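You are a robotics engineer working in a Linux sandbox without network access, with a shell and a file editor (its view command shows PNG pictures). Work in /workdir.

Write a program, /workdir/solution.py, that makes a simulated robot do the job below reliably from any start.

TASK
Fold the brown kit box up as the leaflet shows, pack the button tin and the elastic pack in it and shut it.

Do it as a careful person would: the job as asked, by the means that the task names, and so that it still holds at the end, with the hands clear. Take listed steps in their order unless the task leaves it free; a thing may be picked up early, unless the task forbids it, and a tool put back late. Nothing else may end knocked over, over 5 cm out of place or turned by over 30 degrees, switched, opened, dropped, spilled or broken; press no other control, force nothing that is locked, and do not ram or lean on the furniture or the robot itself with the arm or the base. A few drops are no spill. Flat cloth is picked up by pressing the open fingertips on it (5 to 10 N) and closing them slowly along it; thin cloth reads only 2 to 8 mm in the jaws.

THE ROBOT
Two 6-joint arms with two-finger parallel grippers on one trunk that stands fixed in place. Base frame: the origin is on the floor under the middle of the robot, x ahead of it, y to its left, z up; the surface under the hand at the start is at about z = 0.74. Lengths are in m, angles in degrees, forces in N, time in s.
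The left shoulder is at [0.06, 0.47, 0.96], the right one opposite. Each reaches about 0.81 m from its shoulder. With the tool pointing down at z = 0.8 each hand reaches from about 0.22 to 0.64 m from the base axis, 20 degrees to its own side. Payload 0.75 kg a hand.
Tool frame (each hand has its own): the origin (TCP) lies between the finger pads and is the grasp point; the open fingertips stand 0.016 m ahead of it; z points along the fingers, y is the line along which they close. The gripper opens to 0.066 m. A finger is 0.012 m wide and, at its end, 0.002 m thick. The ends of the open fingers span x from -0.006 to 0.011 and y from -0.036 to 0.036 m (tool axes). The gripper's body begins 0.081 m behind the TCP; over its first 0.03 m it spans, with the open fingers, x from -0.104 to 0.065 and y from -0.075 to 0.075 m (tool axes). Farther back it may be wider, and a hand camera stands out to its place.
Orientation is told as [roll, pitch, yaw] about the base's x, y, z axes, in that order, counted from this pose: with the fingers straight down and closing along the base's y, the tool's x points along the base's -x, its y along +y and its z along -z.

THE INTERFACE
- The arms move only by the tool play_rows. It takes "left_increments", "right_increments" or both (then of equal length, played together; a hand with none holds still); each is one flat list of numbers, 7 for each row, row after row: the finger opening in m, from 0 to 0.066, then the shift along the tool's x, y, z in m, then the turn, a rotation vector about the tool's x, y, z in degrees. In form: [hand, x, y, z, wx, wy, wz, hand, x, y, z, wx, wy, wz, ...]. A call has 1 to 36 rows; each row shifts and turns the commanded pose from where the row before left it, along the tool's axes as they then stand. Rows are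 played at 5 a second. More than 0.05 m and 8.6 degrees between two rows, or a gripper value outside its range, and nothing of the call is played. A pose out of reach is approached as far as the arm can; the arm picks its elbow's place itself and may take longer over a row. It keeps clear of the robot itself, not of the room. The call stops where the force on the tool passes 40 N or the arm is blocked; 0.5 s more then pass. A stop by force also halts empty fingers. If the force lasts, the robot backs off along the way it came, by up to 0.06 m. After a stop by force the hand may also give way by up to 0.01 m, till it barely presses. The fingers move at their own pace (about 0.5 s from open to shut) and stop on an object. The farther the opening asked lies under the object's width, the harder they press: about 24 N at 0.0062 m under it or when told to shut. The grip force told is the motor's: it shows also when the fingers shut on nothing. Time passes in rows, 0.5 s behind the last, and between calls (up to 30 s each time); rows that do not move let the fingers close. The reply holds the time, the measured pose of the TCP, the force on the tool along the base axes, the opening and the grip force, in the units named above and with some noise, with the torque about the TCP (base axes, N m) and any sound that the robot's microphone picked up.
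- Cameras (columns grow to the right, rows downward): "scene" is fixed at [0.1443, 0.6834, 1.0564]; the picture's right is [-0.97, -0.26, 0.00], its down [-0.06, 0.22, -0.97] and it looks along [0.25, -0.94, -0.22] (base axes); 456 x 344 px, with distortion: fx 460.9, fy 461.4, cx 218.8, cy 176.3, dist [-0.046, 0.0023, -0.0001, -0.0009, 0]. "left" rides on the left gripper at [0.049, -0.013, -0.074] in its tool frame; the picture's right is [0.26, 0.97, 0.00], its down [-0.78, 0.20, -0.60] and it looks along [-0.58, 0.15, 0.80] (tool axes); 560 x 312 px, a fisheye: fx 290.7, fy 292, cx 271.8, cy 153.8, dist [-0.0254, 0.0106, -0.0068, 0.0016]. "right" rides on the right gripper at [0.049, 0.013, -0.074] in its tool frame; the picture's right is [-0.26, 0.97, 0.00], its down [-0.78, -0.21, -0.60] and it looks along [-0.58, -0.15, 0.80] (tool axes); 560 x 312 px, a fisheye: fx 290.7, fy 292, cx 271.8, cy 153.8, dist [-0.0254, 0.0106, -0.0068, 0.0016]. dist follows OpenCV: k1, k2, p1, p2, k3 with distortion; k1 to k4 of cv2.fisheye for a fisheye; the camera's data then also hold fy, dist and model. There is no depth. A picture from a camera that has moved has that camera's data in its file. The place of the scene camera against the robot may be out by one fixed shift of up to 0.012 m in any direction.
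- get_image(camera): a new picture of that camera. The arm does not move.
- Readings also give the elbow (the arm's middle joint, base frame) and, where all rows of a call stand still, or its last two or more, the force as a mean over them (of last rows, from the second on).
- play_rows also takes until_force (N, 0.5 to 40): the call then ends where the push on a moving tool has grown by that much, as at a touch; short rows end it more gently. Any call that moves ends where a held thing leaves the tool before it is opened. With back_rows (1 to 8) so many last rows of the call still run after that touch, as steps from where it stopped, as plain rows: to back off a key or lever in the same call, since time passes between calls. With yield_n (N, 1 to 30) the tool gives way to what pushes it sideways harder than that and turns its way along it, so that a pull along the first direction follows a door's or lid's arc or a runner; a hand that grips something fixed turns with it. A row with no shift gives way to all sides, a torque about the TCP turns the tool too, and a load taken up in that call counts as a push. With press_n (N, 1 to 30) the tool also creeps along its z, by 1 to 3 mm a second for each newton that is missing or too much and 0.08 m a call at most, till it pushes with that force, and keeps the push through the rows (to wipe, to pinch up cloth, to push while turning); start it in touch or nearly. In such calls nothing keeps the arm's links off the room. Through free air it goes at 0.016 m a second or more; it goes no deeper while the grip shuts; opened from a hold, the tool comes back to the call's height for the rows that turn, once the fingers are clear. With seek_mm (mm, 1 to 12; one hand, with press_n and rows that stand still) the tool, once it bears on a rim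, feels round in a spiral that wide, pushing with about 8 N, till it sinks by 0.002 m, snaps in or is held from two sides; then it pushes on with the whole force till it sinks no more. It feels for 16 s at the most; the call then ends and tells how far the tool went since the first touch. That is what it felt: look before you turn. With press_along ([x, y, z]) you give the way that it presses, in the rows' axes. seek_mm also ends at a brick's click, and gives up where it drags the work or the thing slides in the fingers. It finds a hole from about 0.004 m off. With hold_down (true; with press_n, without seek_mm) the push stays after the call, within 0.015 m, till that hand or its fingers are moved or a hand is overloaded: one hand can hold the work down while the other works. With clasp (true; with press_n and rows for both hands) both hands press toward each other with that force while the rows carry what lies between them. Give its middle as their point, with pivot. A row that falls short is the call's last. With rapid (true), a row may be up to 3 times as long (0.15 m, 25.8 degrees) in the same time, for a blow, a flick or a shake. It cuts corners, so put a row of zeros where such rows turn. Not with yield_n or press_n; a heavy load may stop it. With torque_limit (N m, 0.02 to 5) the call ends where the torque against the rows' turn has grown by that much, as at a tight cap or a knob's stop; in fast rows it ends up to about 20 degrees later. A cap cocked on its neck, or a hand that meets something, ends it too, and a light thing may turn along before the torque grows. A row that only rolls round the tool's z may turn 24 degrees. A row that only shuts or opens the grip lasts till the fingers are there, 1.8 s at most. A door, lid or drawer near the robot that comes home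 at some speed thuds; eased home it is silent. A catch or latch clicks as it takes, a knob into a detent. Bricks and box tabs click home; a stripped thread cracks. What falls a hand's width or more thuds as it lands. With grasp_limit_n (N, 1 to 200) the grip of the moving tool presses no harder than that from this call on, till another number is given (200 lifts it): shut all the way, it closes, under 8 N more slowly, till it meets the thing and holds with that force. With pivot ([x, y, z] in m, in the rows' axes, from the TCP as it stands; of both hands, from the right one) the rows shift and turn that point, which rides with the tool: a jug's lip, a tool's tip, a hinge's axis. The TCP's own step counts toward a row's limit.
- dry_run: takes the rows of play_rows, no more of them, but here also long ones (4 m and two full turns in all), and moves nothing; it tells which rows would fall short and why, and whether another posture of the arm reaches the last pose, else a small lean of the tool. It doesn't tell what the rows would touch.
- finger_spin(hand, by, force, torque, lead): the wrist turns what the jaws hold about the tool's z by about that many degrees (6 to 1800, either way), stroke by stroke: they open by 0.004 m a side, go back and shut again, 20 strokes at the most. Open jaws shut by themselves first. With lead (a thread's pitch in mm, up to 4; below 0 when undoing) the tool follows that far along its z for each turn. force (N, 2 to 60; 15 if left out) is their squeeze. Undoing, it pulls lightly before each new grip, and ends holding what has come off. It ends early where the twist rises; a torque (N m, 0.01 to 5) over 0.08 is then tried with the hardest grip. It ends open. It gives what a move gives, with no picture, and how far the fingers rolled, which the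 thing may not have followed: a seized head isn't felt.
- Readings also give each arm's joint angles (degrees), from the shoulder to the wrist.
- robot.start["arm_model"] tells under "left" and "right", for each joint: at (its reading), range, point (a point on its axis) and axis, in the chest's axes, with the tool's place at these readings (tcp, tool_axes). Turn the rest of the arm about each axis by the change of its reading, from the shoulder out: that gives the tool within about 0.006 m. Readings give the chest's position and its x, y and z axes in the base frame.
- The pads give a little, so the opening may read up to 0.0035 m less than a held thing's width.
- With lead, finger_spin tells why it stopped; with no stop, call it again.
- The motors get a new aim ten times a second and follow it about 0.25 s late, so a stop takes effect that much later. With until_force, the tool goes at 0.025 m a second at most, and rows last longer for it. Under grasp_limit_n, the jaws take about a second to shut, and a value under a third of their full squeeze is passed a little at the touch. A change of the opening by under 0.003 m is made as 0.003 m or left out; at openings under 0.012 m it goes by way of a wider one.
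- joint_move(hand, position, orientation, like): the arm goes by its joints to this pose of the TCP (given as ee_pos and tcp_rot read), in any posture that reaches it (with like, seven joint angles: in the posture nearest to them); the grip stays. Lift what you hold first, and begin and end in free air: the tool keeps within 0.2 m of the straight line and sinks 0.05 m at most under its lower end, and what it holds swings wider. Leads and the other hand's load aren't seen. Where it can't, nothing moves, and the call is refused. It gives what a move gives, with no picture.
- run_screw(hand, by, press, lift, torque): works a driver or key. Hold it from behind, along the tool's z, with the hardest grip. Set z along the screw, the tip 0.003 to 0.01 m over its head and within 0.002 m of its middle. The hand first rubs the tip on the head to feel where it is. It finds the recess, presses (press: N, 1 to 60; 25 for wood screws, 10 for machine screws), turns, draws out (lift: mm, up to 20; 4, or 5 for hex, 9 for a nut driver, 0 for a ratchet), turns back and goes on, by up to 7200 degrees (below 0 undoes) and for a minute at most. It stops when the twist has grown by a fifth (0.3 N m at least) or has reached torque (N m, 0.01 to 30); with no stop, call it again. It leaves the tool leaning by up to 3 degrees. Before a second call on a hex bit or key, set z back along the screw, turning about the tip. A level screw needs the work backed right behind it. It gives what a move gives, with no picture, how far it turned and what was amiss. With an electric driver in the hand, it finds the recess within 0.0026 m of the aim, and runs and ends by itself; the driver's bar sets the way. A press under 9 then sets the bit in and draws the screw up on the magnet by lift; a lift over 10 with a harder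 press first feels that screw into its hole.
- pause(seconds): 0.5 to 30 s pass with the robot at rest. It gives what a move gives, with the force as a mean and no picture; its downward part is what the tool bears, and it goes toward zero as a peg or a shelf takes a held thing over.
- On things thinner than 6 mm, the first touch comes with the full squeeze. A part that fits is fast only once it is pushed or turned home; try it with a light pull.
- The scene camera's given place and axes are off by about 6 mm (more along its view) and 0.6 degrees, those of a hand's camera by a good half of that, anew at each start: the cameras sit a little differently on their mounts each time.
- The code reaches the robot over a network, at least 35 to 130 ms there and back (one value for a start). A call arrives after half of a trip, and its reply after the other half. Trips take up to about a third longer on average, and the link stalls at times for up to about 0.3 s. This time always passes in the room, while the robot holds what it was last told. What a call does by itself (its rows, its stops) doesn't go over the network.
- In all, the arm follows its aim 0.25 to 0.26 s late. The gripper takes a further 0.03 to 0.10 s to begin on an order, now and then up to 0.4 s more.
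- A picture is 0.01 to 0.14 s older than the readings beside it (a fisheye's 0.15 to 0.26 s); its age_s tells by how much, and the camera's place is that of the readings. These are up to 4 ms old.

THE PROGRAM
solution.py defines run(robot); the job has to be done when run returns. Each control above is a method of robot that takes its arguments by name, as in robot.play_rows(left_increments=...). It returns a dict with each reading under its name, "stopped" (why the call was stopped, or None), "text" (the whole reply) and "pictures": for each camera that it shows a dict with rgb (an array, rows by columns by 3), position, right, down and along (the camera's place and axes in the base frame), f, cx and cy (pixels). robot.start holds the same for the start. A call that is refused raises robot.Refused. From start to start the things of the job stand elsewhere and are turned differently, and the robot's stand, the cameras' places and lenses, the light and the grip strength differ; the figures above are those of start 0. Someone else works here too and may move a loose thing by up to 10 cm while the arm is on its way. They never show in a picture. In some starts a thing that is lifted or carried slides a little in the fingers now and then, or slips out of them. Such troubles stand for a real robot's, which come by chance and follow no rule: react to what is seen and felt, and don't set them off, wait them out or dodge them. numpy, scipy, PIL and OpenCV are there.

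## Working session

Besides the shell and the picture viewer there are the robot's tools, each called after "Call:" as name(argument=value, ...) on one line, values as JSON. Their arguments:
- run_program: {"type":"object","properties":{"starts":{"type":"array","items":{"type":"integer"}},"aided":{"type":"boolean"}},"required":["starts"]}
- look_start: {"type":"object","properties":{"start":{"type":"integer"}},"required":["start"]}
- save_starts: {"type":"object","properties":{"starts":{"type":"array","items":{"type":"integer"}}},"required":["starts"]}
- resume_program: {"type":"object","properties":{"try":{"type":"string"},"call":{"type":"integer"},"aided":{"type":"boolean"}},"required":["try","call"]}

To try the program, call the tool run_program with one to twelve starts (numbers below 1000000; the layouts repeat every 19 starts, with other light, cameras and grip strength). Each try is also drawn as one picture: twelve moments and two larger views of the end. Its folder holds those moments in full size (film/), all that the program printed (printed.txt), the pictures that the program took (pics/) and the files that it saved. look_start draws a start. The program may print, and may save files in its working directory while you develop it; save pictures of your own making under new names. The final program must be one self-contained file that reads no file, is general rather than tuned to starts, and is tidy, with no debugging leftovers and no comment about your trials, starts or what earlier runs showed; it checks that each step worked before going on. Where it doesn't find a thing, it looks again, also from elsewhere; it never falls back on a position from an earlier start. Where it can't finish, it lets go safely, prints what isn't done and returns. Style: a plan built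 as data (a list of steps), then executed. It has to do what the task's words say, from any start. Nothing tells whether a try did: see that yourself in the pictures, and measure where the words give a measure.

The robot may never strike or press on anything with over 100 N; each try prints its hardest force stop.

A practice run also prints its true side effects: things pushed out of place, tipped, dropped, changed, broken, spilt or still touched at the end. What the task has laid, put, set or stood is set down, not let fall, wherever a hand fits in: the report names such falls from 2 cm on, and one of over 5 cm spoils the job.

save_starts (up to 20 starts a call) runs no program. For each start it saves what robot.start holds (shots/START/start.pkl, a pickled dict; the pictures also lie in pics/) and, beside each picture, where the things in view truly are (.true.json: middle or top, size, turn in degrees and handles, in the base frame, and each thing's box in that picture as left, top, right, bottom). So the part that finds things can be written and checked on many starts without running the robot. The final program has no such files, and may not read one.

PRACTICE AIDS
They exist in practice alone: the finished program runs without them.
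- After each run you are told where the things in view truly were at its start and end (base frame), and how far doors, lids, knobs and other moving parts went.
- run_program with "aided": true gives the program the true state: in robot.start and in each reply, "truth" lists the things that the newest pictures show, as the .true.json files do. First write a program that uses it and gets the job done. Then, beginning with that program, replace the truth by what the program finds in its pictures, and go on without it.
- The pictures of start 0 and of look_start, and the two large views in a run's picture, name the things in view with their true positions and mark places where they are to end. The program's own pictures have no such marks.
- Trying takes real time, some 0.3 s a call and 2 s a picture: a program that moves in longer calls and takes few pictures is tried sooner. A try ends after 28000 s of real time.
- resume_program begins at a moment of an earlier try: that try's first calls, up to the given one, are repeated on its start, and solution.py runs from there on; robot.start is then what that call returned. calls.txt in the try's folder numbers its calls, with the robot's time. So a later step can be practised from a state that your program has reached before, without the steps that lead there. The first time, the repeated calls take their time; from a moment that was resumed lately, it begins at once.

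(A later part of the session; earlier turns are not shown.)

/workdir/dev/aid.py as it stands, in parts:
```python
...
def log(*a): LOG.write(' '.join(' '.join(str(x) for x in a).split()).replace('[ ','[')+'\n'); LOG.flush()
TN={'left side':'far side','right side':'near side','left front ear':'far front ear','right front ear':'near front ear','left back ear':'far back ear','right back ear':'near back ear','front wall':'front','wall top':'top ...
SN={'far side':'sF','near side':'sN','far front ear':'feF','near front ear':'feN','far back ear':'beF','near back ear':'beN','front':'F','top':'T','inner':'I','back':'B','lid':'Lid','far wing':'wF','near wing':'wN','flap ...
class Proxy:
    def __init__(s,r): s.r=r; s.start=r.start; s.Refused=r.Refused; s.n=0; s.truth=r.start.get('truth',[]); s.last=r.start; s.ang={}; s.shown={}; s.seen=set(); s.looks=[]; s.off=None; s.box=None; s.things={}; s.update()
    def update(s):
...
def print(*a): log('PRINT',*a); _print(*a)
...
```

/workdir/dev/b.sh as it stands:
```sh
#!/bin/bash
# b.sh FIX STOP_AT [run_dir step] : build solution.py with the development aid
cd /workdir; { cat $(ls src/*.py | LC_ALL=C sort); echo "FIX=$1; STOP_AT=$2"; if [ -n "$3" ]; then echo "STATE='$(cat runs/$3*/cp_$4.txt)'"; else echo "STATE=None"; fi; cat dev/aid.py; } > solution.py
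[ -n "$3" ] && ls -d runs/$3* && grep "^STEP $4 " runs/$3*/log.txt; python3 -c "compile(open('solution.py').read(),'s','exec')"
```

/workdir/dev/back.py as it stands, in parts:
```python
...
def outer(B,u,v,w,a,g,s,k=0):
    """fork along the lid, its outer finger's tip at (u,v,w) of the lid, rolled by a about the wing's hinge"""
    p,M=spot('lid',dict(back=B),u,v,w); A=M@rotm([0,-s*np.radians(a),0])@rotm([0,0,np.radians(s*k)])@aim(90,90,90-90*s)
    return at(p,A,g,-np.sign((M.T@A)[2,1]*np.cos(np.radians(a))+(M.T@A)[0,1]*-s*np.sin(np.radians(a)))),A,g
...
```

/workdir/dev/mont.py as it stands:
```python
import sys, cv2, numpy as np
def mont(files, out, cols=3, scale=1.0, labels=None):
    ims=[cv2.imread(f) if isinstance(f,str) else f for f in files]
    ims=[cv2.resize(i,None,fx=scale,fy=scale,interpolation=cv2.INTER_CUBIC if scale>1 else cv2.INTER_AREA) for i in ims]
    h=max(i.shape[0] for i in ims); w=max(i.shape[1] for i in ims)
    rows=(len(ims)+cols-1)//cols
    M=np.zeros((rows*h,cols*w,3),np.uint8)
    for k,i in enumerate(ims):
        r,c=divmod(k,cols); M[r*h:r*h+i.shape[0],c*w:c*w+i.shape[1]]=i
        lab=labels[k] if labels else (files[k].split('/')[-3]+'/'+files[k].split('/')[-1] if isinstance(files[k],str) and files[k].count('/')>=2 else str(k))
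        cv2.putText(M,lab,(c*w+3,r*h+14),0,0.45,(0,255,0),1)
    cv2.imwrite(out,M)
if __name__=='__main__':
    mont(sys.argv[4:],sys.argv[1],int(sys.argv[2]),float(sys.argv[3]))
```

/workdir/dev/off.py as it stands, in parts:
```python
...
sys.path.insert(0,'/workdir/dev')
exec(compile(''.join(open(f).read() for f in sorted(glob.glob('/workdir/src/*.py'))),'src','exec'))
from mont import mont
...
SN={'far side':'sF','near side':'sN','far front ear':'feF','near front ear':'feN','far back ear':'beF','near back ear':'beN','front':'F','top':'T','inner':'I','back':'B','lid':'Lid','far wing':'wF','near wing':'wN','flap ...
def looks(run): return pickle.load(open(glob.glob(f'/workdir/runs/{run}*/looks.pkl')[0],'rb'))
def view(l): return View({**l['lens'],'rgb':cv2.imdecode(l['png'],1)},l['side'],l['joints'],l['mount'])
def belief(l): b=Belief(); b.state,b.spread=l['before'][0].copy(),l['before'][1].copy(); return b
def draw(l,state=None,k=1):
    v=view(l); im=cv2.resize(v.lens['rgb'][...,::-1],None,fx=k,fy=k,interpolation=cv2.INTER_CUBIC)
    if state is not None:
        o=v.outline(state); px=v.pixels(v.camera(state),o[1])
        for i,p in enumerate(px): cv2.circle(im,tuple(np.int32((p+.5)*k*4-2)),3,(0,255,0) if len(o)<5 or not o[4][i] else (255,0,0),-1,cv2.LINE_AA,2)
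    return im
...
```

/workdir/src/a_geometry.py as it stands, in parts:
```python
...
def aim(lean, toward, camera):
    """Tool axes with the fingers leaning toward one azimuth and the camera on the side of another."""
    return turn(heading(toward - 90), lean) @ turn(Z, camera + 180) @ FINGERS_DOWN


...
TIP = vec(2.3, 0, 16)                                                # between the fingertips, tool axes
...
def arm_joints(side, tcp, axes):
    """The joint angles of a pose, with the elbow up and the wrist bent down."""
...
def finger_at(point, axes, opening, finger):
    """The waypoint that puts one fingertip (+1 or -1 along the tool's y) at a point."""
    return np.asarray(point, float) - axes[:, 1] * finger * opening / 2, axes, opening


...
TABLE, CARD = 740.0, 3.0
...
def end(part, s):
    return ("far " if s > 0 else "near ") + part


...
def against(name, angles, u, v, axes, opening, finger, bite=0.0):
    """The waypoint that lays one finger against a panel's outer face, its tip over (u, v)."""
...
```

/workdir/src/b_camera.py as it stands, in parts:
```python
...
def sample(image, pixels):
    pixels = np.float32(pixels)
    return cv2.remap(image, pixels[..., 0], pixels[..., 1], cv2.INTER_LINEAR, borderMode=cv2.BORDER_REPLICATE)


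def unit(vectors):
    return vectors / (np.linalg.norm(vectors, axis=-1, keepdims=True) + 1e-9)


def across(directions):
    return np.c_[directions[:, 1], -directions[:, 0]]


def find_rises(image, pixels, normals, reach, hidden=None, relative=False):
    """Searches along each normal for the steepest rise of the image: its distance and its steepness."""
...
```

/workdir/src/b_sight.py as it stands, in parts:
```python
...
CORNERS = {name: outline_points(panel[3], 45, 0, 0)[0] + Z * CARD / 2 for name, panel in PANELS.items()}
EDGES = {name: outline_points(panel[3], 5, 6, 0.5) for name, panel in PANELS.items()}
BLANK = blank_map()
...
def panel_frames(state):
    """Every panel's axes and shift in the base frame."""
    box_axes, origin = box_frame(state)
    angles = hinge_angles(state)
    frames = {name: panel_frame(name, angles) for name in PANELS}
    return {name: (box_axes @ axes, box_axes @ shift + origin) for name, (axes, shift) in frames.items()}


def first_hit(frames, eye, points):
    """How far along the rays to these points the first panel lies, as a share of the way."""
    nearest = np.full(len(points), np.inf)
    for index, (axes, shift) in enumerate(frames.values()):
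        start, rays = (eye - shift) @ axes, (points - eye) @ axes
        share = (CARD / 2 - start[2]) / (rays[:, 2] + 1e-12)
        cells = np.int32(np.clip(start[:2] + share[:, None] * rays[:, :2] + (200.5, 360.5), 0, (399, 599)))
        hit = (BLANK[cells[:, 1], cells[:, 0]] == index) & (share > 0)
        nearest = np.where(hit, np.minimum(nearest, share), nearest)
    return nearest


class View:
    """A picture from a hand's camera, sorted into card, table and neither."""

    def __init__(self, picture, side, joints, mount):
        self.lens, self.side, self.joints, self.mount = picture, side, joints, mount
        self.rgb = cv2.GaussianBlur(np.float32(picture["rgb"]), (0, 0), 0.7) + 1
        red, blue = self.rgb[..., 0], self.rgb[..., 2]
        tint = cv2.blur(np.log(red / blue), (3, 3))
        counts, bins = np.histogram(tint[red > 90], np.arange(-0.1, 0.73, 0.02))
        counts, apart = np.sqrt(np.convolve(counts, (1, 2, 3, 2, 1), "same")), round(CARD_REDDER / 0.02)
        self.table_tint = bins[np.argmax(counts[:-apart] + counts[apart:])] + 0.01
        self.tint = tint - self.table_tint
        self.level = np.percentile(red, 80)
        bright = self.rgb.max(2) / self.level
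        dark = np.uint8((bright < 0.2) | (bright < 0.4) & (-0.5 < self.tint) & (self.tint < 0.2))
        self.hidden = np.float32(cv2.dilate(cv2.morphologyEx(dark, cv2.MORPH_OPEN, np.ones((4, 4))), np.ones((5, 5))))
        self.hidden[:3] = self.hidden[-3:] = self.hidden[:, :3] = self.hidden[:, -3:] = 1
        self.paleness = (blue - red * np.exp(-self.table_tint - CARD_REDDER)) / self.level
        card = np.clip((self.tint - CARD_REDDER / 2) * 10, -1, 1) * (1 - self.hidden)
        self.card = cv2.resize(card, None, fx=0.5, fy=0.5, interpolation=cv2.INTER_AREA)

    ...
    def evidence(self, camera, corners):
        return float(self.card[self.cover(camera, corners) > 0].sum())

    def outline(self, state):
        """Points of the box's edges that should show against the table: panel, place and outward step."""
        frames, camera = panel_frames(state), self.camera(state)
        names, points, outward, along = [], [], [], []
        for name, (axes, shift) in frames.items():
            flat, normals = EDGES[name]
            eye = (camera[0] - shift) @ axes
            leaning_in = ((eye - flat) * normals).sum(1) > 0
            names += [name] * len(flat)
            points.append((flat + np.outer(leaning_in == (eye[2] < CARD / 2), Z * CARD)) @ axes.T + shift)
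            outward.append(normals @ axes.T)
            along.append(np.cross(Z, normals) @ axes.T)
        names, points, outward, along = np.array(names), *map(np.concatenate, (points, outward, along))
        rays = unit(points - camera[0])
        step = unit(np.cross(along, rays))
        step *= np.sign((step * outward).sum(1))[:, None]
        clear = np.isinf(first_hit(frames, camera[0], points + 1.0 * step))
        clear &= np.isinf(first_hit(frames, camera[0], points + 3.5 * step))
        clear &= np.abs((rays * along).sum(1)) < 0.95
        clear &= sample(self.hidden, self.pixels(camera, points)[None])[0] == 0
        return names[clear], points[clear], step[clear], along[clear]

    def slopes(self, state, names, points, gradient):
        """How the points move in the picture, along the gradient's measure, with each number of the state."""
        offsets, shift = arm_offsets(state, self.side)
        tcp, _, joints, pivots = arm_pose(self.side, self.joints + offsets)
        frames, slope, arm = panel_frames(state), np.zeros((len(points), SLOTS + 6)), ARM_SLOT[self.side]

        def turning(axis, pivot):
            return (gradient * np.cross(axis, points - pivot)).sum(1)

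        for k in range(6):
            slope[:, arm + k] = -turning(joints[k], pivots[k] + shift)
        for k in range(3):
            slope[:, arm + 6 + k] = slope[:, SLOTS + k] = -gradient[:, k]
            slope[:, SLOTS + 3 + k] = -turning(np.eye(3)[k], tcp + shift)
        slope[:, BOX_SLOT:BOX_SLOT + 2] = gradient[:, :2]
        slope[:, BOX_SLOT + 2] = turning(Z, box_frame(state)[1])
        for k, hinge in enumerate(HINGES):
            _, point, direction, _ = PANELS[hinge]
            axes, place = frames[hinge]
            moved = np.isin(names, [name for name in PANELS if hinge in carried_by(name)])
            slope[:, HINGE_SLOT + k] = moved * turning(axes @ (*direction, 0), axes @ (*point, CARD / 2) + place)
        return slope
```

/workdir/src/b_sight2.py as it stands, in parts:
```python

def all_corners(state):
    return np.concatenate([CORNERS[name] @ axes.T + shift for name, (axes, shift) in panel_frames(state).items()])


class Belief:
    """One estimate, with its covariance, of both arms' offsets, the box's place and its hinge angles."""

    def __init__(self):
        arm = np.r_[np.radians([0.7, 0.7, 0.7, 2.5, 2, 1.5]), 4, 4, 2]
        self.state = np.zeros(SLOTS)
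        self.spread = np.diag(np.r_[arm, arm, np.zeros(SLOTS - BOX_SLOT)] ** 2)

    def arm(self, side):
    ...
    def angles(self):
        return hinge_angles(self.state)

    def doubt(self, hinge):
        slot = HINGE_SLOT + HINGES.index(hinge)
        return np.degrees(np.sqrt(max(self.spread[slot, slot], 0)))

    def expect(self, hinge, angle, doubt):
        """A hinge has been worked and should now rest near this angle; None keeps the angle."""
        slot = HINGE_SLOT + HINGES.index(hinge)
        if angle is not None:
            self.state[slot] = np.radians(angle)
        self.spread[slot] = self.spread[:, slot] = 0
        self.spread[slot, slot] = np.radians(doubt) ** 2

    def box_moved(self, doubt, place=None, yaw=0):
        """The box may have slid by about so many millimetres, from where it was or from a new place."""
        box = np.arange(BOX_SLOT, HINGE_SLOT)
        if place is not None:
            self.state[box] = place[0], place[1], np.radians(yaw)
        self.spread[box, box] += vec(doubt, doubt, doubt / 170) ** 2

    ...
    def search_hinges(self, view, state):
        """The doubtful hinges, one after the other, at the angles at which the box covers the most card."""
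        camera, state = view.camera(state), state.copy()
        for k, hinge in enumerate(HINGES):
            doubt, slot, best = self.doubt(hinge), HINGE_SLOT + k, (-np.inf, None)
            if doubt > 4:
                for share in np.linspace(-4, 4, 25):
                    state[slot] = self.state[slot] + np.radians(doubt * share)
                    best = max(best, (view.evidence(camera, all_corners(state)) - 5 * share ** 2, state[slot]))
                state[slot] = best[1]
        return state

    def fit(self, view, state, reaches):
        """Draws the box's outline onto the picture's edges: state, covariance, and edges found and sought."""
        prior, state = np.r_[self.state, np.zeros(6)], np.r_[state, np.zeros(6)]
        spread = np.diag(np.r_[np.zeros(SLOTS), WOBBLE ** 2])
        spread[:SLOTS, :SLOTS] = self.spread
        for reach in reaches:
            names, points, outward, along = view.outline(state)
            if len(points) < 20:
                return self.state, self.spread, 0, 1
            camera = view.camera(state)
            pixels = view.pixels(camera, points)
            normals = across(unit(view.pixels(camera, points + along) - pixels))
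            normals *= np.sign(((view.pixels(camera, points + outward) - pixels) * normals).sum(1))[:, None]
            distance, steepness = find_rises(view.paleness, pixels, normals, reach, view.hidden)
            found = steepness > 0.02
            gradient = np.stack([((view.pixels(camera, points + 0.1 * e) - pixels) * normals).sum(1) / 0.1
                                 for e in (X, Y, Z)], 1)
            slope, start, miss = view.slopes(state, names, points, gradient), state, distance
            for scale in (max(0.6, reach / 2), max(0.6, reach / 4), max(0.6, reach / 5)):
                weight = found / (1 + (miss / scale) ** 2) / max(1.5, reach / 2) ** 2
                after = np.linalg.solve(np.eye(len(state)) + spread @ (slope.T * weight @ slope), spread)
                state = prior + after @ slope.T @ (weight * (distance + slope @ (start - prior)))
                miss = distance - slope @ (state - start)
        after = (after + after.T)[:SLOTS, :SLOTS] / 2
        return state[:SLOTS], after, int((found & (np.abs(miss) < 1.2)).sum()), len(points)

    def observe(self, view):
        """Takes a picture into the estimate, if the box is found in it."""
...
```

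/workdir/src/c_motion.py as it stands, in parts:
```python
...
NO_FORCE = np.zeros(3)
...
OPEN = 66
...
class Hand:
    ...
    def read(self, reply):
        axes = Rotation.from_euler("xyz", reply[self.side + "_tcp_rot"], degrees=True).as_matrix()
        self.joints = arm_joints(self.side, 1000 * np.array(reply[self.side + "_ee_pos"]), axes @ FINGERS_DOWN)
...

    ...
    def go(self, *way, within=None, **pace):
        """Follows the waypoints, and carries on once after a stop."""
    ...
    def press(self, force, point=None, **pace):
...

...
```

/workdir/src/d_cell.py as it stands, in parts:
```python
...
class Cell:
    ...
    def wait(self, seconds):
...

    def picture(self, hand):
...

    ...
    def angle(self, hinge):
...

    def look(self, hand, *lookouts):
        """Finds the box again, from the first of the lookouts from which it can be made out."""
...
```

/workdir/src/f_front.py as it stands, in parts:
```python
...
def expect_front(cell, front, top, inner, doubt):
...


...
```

View /workdir/v/a.png

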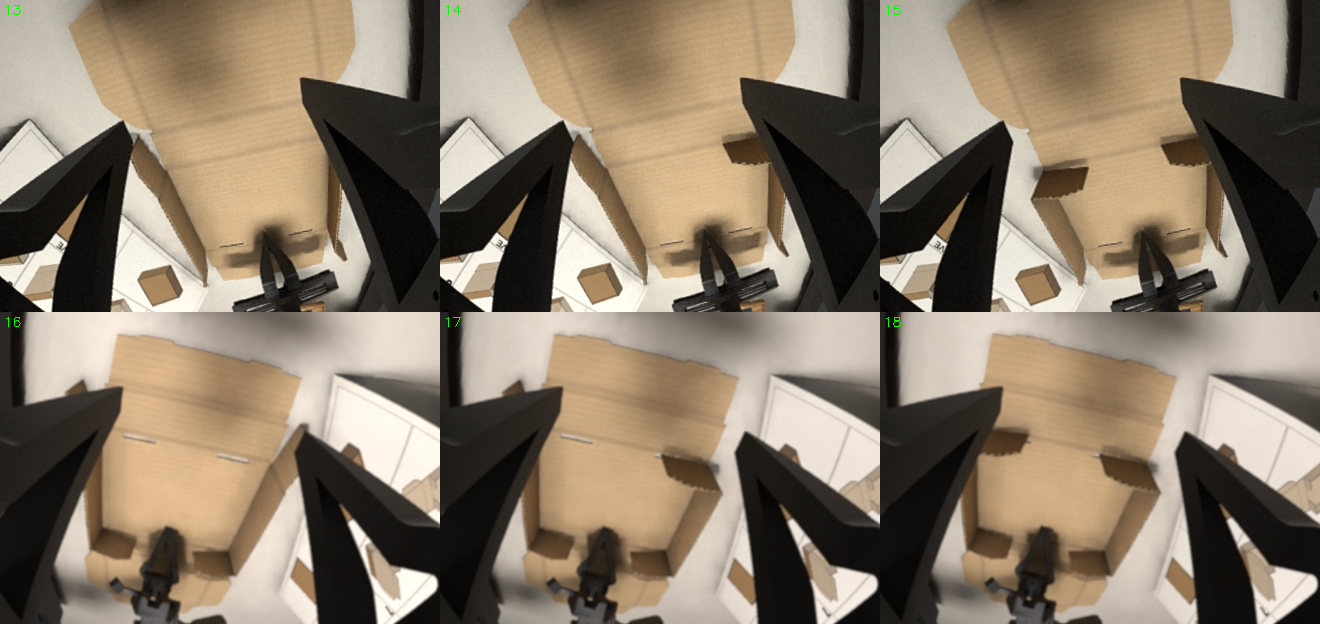

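```bash
cd /workdir && cp -r src dev/src_075 && python3 - <<'E'
import re
p='src/b_sight.py'; s=open(p).read()
a=s.index('def first_hit'); b=s.index('class View')
s=s[:a]+'''def first_hit(frames, eye, points):
    """For the rays to these points: how far behind each the first panel lies, and how much it faces up."""
    nearest, upward = np.full(len(points), np.inf), np.zeros(len(points))
    for index, (axes, shift) in enumerate(frames.values()):
        start, rays = (eye - shift) @ axes, (points - eye) @ axes
        share = (CARD / 2 - start[2]) / (rays[:, 2] + 1e-12)
        cells = np.int32(np.clip(start[:2] + share[:, None] * rays[:, :2] + (200.5, 360.5), 0, (399, 599)))
        hit = (BLANK[cells[:, 1], cells[:, 0]] == index) & (share > 0) & (share < nearest)
        nearest[hit], upward[hit] = share[hit], axes[2, 2] * np.sign(start[2])
    return (nearest - 1) * np.linalg.norm(points - eye, axis=1), upward


'''+s[b:]
s=s.replace('''        card = np.clip((self.tint''','''        self.lightness = np.log(red + 20) / 4
        card = np.clip((self.tint''')
a=s.index('    def outline(self, state):'); b=s.index('    def slopes(')
s=s[:a]+'''    def outline(self, state):
        """The points of the box's edges that should show, against the table or against lighter card."""
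        frames, camera = panel_frames(state), self.camera(state)
        names, points, outward, along, facing = [], [], [], [], []
        for name, (axes, shift) in frames.items():
            flat, normals = EDGES[name]
            eye = (camera[0] - shift) @ axes
            leaning_in = ((eye - flat) * normals).sum(1) > 0
            names += [name] * len(flat)
            facing += [axes[2, 2] * np.sign(eye[2])] * len(flat)
            points.append((flat + np.outer(leaning_in == (eye[2] < CARD / 2), Z * CARD)) @ axes.T + shift)
            outward.append(normals @ axes.T)
            along.append(np.cross(Z, normals) @ axes.T)
        points, outward, along = map(np.concatenate, (points, outward, along))
        rays = unit(points - camera[0])
        step = unit(np.cross(along, rays))
        step *= np.sign((step * outward).sum(1))[:, None]
        on_table, on_card = np.ones((2, len(points)), bool)
        for distance in (1.0, 3.5):
            behind, upward = first_hit(frames, camera[0], points + distance * step)
            on_table &= np.isinf(behind)
            on_card &= np.isfinite(behind) & (behind > 8) & (upward > np.add(facing, 0.4))
        pixels = self.pixels(camera, points)
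        normals = across(unit(self.pixels(camera, points + along) - pixels))
        normals *= np.sign(((self.pixels(camera, points + step) - pixels) * normals).sum(1))[:, None]
        shows = (on_table | on_card) & (np.abs((rays * along).sum(1)) < 0.95)
        shows &= sample(self.hidden, pixels[None])[0] == 0
        return np.array(names)[shows], points[shows], pixels[shows], normals[shows], on_card[shows]

    def rises(self, pixels, normals, on_card, reach):
        """How far out from these pixels the picture has its edges, and whether it has any."""
        distance, steepness = np.where(on_card, *[find_rises(image, pixels, normals, reach, self.hidden)
                                                  for image in (self.lightness, self.paleness)])
        return distance, steepness > 0.02

    def agreement(self, state):
        """How well the picture bears a state out."""
        _, _, pixels, normals, on_card = self.outline(state)
        ends = np.stack([pixels - 2.5 * normals, pixels + 2.5 * normals])
        rise = np.diff(sample(self.lightness, ends), axis=0)[0] if len(pixels) else 0
        return self.evidence(self.camera(state), all_corners(state)) + 6 * (on_card * np.clip(rise / 0.08, -1, 1)).sum()

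'''+s[b:]
s=s.replace('''def first_hit''','''def all_corners(state):
    return np.concatenate([CORNERS[name] @ axes.T + shift for name, (axes, shift) in panel_frames(state).items()])


def first_hit''')
open(p,'w').write(s)
p='src/b_sight2.py'; s=open(p).read()
s=s[s.index('class Belief'):]; s='\n\n'+s
s=s.replace('''        """The doubtful hinges, one after the other, at the angles at which the box covers the most card."""
        camera, state = view.camera(state), state.copy()''','''        """The doubtful hinges, one after the other, at the angles that agree best with the picture."""
        state = state.copy()''')
s=s.replace("view.evidence(camera, all_corners(state)) - 5","view.agreement(state) - 5")
s=s.replace("names, points, outward, along = view.outline(state)","names, points, pixels, normals, on_card = view.outline(state)")
a=s.index("            pixels = view.pixels(camera, points)\n"); b=s.index("            gradient = np.stack")
s=s[:a]+"            distance, found = view.rises(pixels, normals, on_card, reach)\n"+s[b:]
open(p,'w').write(s)
E
cat > dev/t_looks.py <<'E'
import sys; sys.path.insert(0,'/workdir/dev')
from off import *
for r in sys.argv[1:]:
    for i,l in enumerate(looks(r)):
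        if 'thing' in l or l['step']<1: continue
        v=view(l); b=belief(l); t0=time.time(); pr=b.angles(); dd={k:b.doubt(k) for k in pr}; g=b.observe(v); A=b.angles()
        e=np.r_[b.state[18:20],np.degrees(b.state[20])]-l['box']-l['off']
        print(r[4:],i,'s%d'%l['step'],int(g),*b.last,e,*['%s %.0f>%.0f/%.0f~%.0f'%(SN[k],pr[k],A[k],x,b.doubt(k)) for k,x in l['now'].items() if abs(A[k]-x)>3 or dd[k]>9],'%.1fs'%(time.time()-t0))
E
python3 dev/t_looks.py 075_start13
```

```text
start13 5 s1 1 218 245 [ 0.4 -0.6  0.1] 0.1s
start13 6 s1 1 209 223 [ 0.4 -3.2 -0.4] sF 21>14/21~2 0.2s
start13 7 s2 1 217 224 [ 1.  -2.9 -0.1] 0.5s
start13 8 s3 1 231 241 [ 0.2 -3.5  0.3] 0.1s
start13 9 s4 1 220 247 [-2.2 -3.4 -0.1] 0.1s
start13 10 s4 1 217 233 [ 0.  -3.8 -0.3] 0.2s
start13 11 s5 1 230 248 [ 0.2 -3.8  0. ] beN -10>-10/-27~8 0.4s
start13 12 s6 1 244 264 [-0.7 -3.6 -0. ] 0.1s
start13 13 s7 1 233 249 [-0.1 -3.7 -0. ] 0.1s
start13 14 s7 1 243 257 [-0.4 -3.4  0.1] beN 88>84/84~1 0.2s
start13 15 s8 1 253 274 [-0.9 -3.1  0.1] beN 88>84/83~1 beF 88>88/89~1 0.4s
start13 16 s9 1 252 276 [ 0.1 -0.7 -0.1] beF 88>85/89~2 beN 88>84/83~3 0.4s
start13 17 s9 1 254 292 [-0.5 -0.4 -0. ] beF 88>85/89~2 beN 88>84/83~3 feF 88>83/82~1 0.5s
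start13 18 s10 1 260 297 [ 0.1 -1.1 -0. ] beF 89>86/89~2 beN 88>84/83~3 feN 88>82/81~1 0.4s
start13 19 s11 1 176 210 [ 1.2 -1.8  0.6] I 5>6/22~10 T 58>59/76~10 F 0>-10/0~2 feN 88>89/81~9 beF 89>90/89~1 0.7s
start13 20 s12 1 222 314 [-0.2 -1.9  0.3] beN 88>86/83~4 F 30>26/22~2 I 2>1/10~6 0.6s
start13 21 s14 1 244 297 [ 1.4 -2.6 -0.1] beN 88>90/83~3 0.3s
start13 22 s15 1 207 215 [ 1.7 -1.8  0. ] beN 88>81/83~2 0.3s
start13 23 s16 1 245 255 [ 2.6 -2.5  0. ] beN 88>82/85~2 0.7s
start13 24 s17 1 259 273 [ 3.1 -1.8 -0.8] beN 86>82/85~2 0.7s
start13 25 s18 1 273 299 [ 2.4 -1.9 -0.1] beN 85>81/83~2 Fl 85>82/85~2 0.6s
start13 26 s19 1 303 317 [ 3.5 -2.3  0. ] Fl 85>82/85~1 beN 84>81/83~2 0.5s
start13 35 s22 1 276 300 [ 4.  -2.3 -0. ] beN 83>81/83~2 Fl 85>81/85~1 0.5s
start13 36 s22 1 193 211 [ 2.  -1.3  0.1] 0.5s
```

```bash
cd /workdir && sed -i 's/o=v.outline(state); px=v.pixels(v.camera(state),o\[1\])/o=v.outline(state); px=o[2]/' dev/off.py && cat > dev/show.py <<'E'
import sys; sys.path.insert(0,'/workdir/dev')
from off import *
L=looks(sys.argv[1]); ims=[]
for i in map(int,sys.argv[2:]):
    l=L[i]; b=belief(l); b.observe(view(l)); ims.append(draw(l,b.state,2)[:,200:900])
mont(ims,'/workdir/v/a.png',2,1,sys.argv[2:])
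E
python3 dev/show.py 075_start13 6 11 19 20
```

```text
(no output)
```

View /workdir/v/a.png

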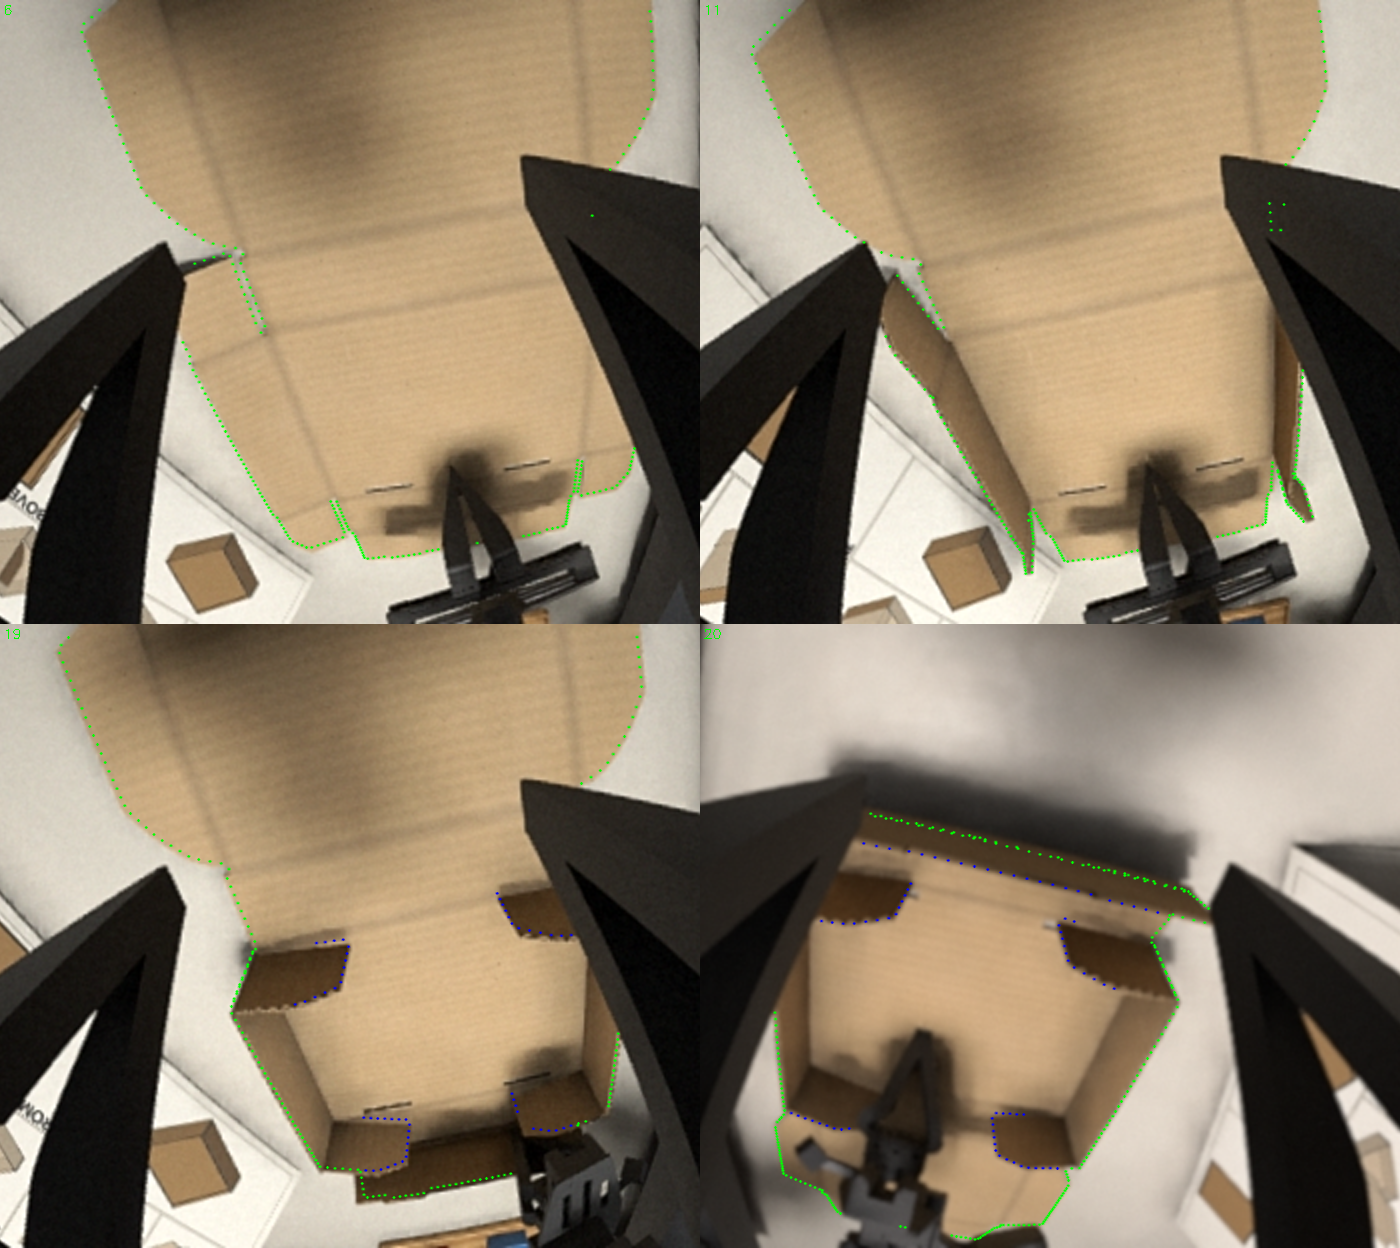

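```bash
cd /workdir && python3 - <<'E'
import sys; sys.path.insert(0,'dev')
from off import *
for s in (-1,1):
  for o in [(45,90,-90),(45,90,-100),(45,90,-80),(45,100,-90),(45,80,-90),(45,100,-80),(45,80,-100),(45,80,-80),(45,100,-100)]:
    ax=aim(*o); f=np.sign(ax[0,1])*s; n=end('back ear',s); A={end('side',s):90}
    P=[finger_at((s*135,-116,12),ax,56,f)[0]+(0,-20,60),finger_at((s*135,-116,12),ax,56,f)[0]]+[against(n,{**A,n:a},109*s,-123,ax,56,f,2)[0] for a in (0,90,157)]
    Q=np.degrees([arm_joints('right',p+(374,-188,740)-ax@TIP,ax) for p in P])
    print(s,o,'q3',Q[:,3].round(),'q4',Q[:,4].round(),'q5',Q[:,5].round())
E
```

```text
-1 (45, 90, -90) q3 [70. 89. 81. 81. 90.] q4 [49. 45. 46. 45. 43.] q5 [-153. -173. -164. -155. -156.]
-1 (45, 90, -100) q3 [70. 89. 81. 81. 90.] q4 [49. 45. 46. 45. 43.] q5 [-144. -165. -155. -146. -148.]
-1 (45, 90, -80) q3 [70. 90. 81. 81. 89.] q4 [49. 45. 46. 45. 42.] q5 [-162.  178. -173. -164. -165.]
-1 (45, 100, -90) q3 [61. 77. 69. 69. 78.] q4 [53. 46. 49. 49. 46.] q5 [-142. -158. -151. -142. -143.]
-1 (45, 80, -90) q3 [ 80. 104.  94.  95. 104.] q4 [45. 45. 44. 42. 40.] q5 [-164.  171. -179. -169. -171.]
-1 (45, 100, -80) q3 [61. 77. 69. 69. 77.] q4 [53. 46. 49. 49. 46.] q5 [-151. -167. -160. -151. -152.]
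-1 (45, 80, -100) q3 [ 80. 104.  94.  95. 104.] q4 [45. 45. 44. 42. 40.] q5 [-155.  180. -170. -160. -162.]
-1 (45, 80, -80) q3 [ 80. 105.  95.  95. 103.] q4 [45. 45. 44. 42. 40.] q5 [-172.  162.  172. -178. -179.]
-1 (45, 100, -100) q3 [61. 76. 69. 69. 78.] q4 [52. 46. 48. 49. 46.] q5 [-134. -150. -142. -133. -134.]
1 (45, 90, -90) q3 [55. 60. 63. 72. 73.] q4 [60. 54. 52. 47. 46.] q5 [-126. -133. -139. -144. -139.]
1 (45, 90, -100) q3 [55. 60. 63. 72. 73.] q4 [60. 54. 52. 47. 46.] q5 [-115. -122. -128. -133. -128.]
1 (45, 90, -80) q3 [55. 60. 63. 72. 73.] q4 [60. 54. 52. 48. 46.] q5 [-137. -143. -150. -155. -149.]
1 (45, 100, -90) q3 [49. 52. 55. 61. 63.] q4 [68. 62. 59. 54. 53.] q5 [-118. -122. -128. -131. -127.]
1 (45, 80, -90) q3 [62. 70. 74. 86. 86.] q4 [52. 47. 46. 42. 40.] q5 [-136. -145. -152. -159. -152.]
1 (45, 100, -80) q3 [48. 52. 54. 61. 63.] q4 [68. 62. 59. 54. 53.] q5 [-128. -133. -139. -142. -138.]
1 (45, 80, -100) q3 [62. 70. 74. 85. 86.] q4 [52. 47. 46. 42. 40.] q5 [-125. -134. -141. -147. -141.]
1 (45, 80, -80) q3 [62. 70. 74. 86. 86.] q4 [52. 47. 46. 42. 40.] q5 [-147. -155. -162. -169. -163.]
1 (45, 100, -100) q3 [49. 52. 54. 61. 63.] q4 [68. 62. 59. 54. 53.] q5 [-107. -112. -117. -121. -117.]
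```

```bash
cd /workdir && cat > dev/ed.py <<'E'
import sys
def sub(f,*pairs):
    p='/workdir/src/'+f+'.py'; s=open(p).read()
    for a,b in zip(pairs[::2],pairs[1::2]):
        assert s.count(a)==1,(f,s.count(a),a)
        s=s.replace(a,b)
    open(p,'w').write(s)
E
python3 - <<'E'
import sys; sys.path.insert(0,'/workdir/dev')
from ed import sub
sub('e_sides','cell.look(cell.right, ((0, -distance, height)','cell.look(cell.right, ((-30, -distance, height)',
 '((-40, 20 - distance, height + 50)','((0, 20 - distance, height + 50)',
 '((0, 210, 170), aim(0, 0, 90), OPEN), ((-40, 190, 220)','((-25, 210, 170), aim(0, 0, 90), OPEN), ((0, 190, 220)',
 'if cell.angle(end("side", s)) < 12:','if cell.angle(end("side", s)) < 11:',
 '>= 12, "the side still','>= 11, "the side still',
 'cell.belief.expect(end(ear, s), -10, 8)','cell.belief.expect(end(ear, s), -18, 8)',
 'else aim(45, 90, -90)','else aim(45, 90 if s > 0 else 100, -90)',
 '''    cell.belief.expect(name, 88, 10)
    cell.belief.expect(end("side", s), None, 4)
    cell.belief.box_moved(2)
    if angles''','''    cell.belief.expect(name, None, 20)
    cell.belief.expect(end("side", s), None, 4)
    cell.belief.box_moved(2)
    if angles''',
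 '''    cell.wait(dwell)
''','''    cell.belief.expect(name, 80, 15)
    cell.wait(dwell)
''',
 '(80, 146, 2) if e > 0 else (86, 157, 4)','(77, 148, 3) if e > 0 else (81, 157, 5)')
sub('f_front','''    expect_front(cell, 0, 58, 5, 10)
''','''    expect_front(cell, 0, 78, 15, 8)
    cell.belief.expect("front", 0, 2)
''','expect_front(cell, 30, 46, 2, 8)','expect_front(cell, 25, 46, 6, 8)',
'''        if cell.clicks >= 2:
            break
        left.go(((u, 80, 75)''','''        left.go(((u, 80, 75)''',
'''        left.press(NO_FORCE, (u, 80, 62))
''','''        left.press(NO_FORCE, (u, 80, 62))
        if cell.clicks >= 2:
            break
''')
E
dev/b.sh 0 99
```

```text
(no output)
```

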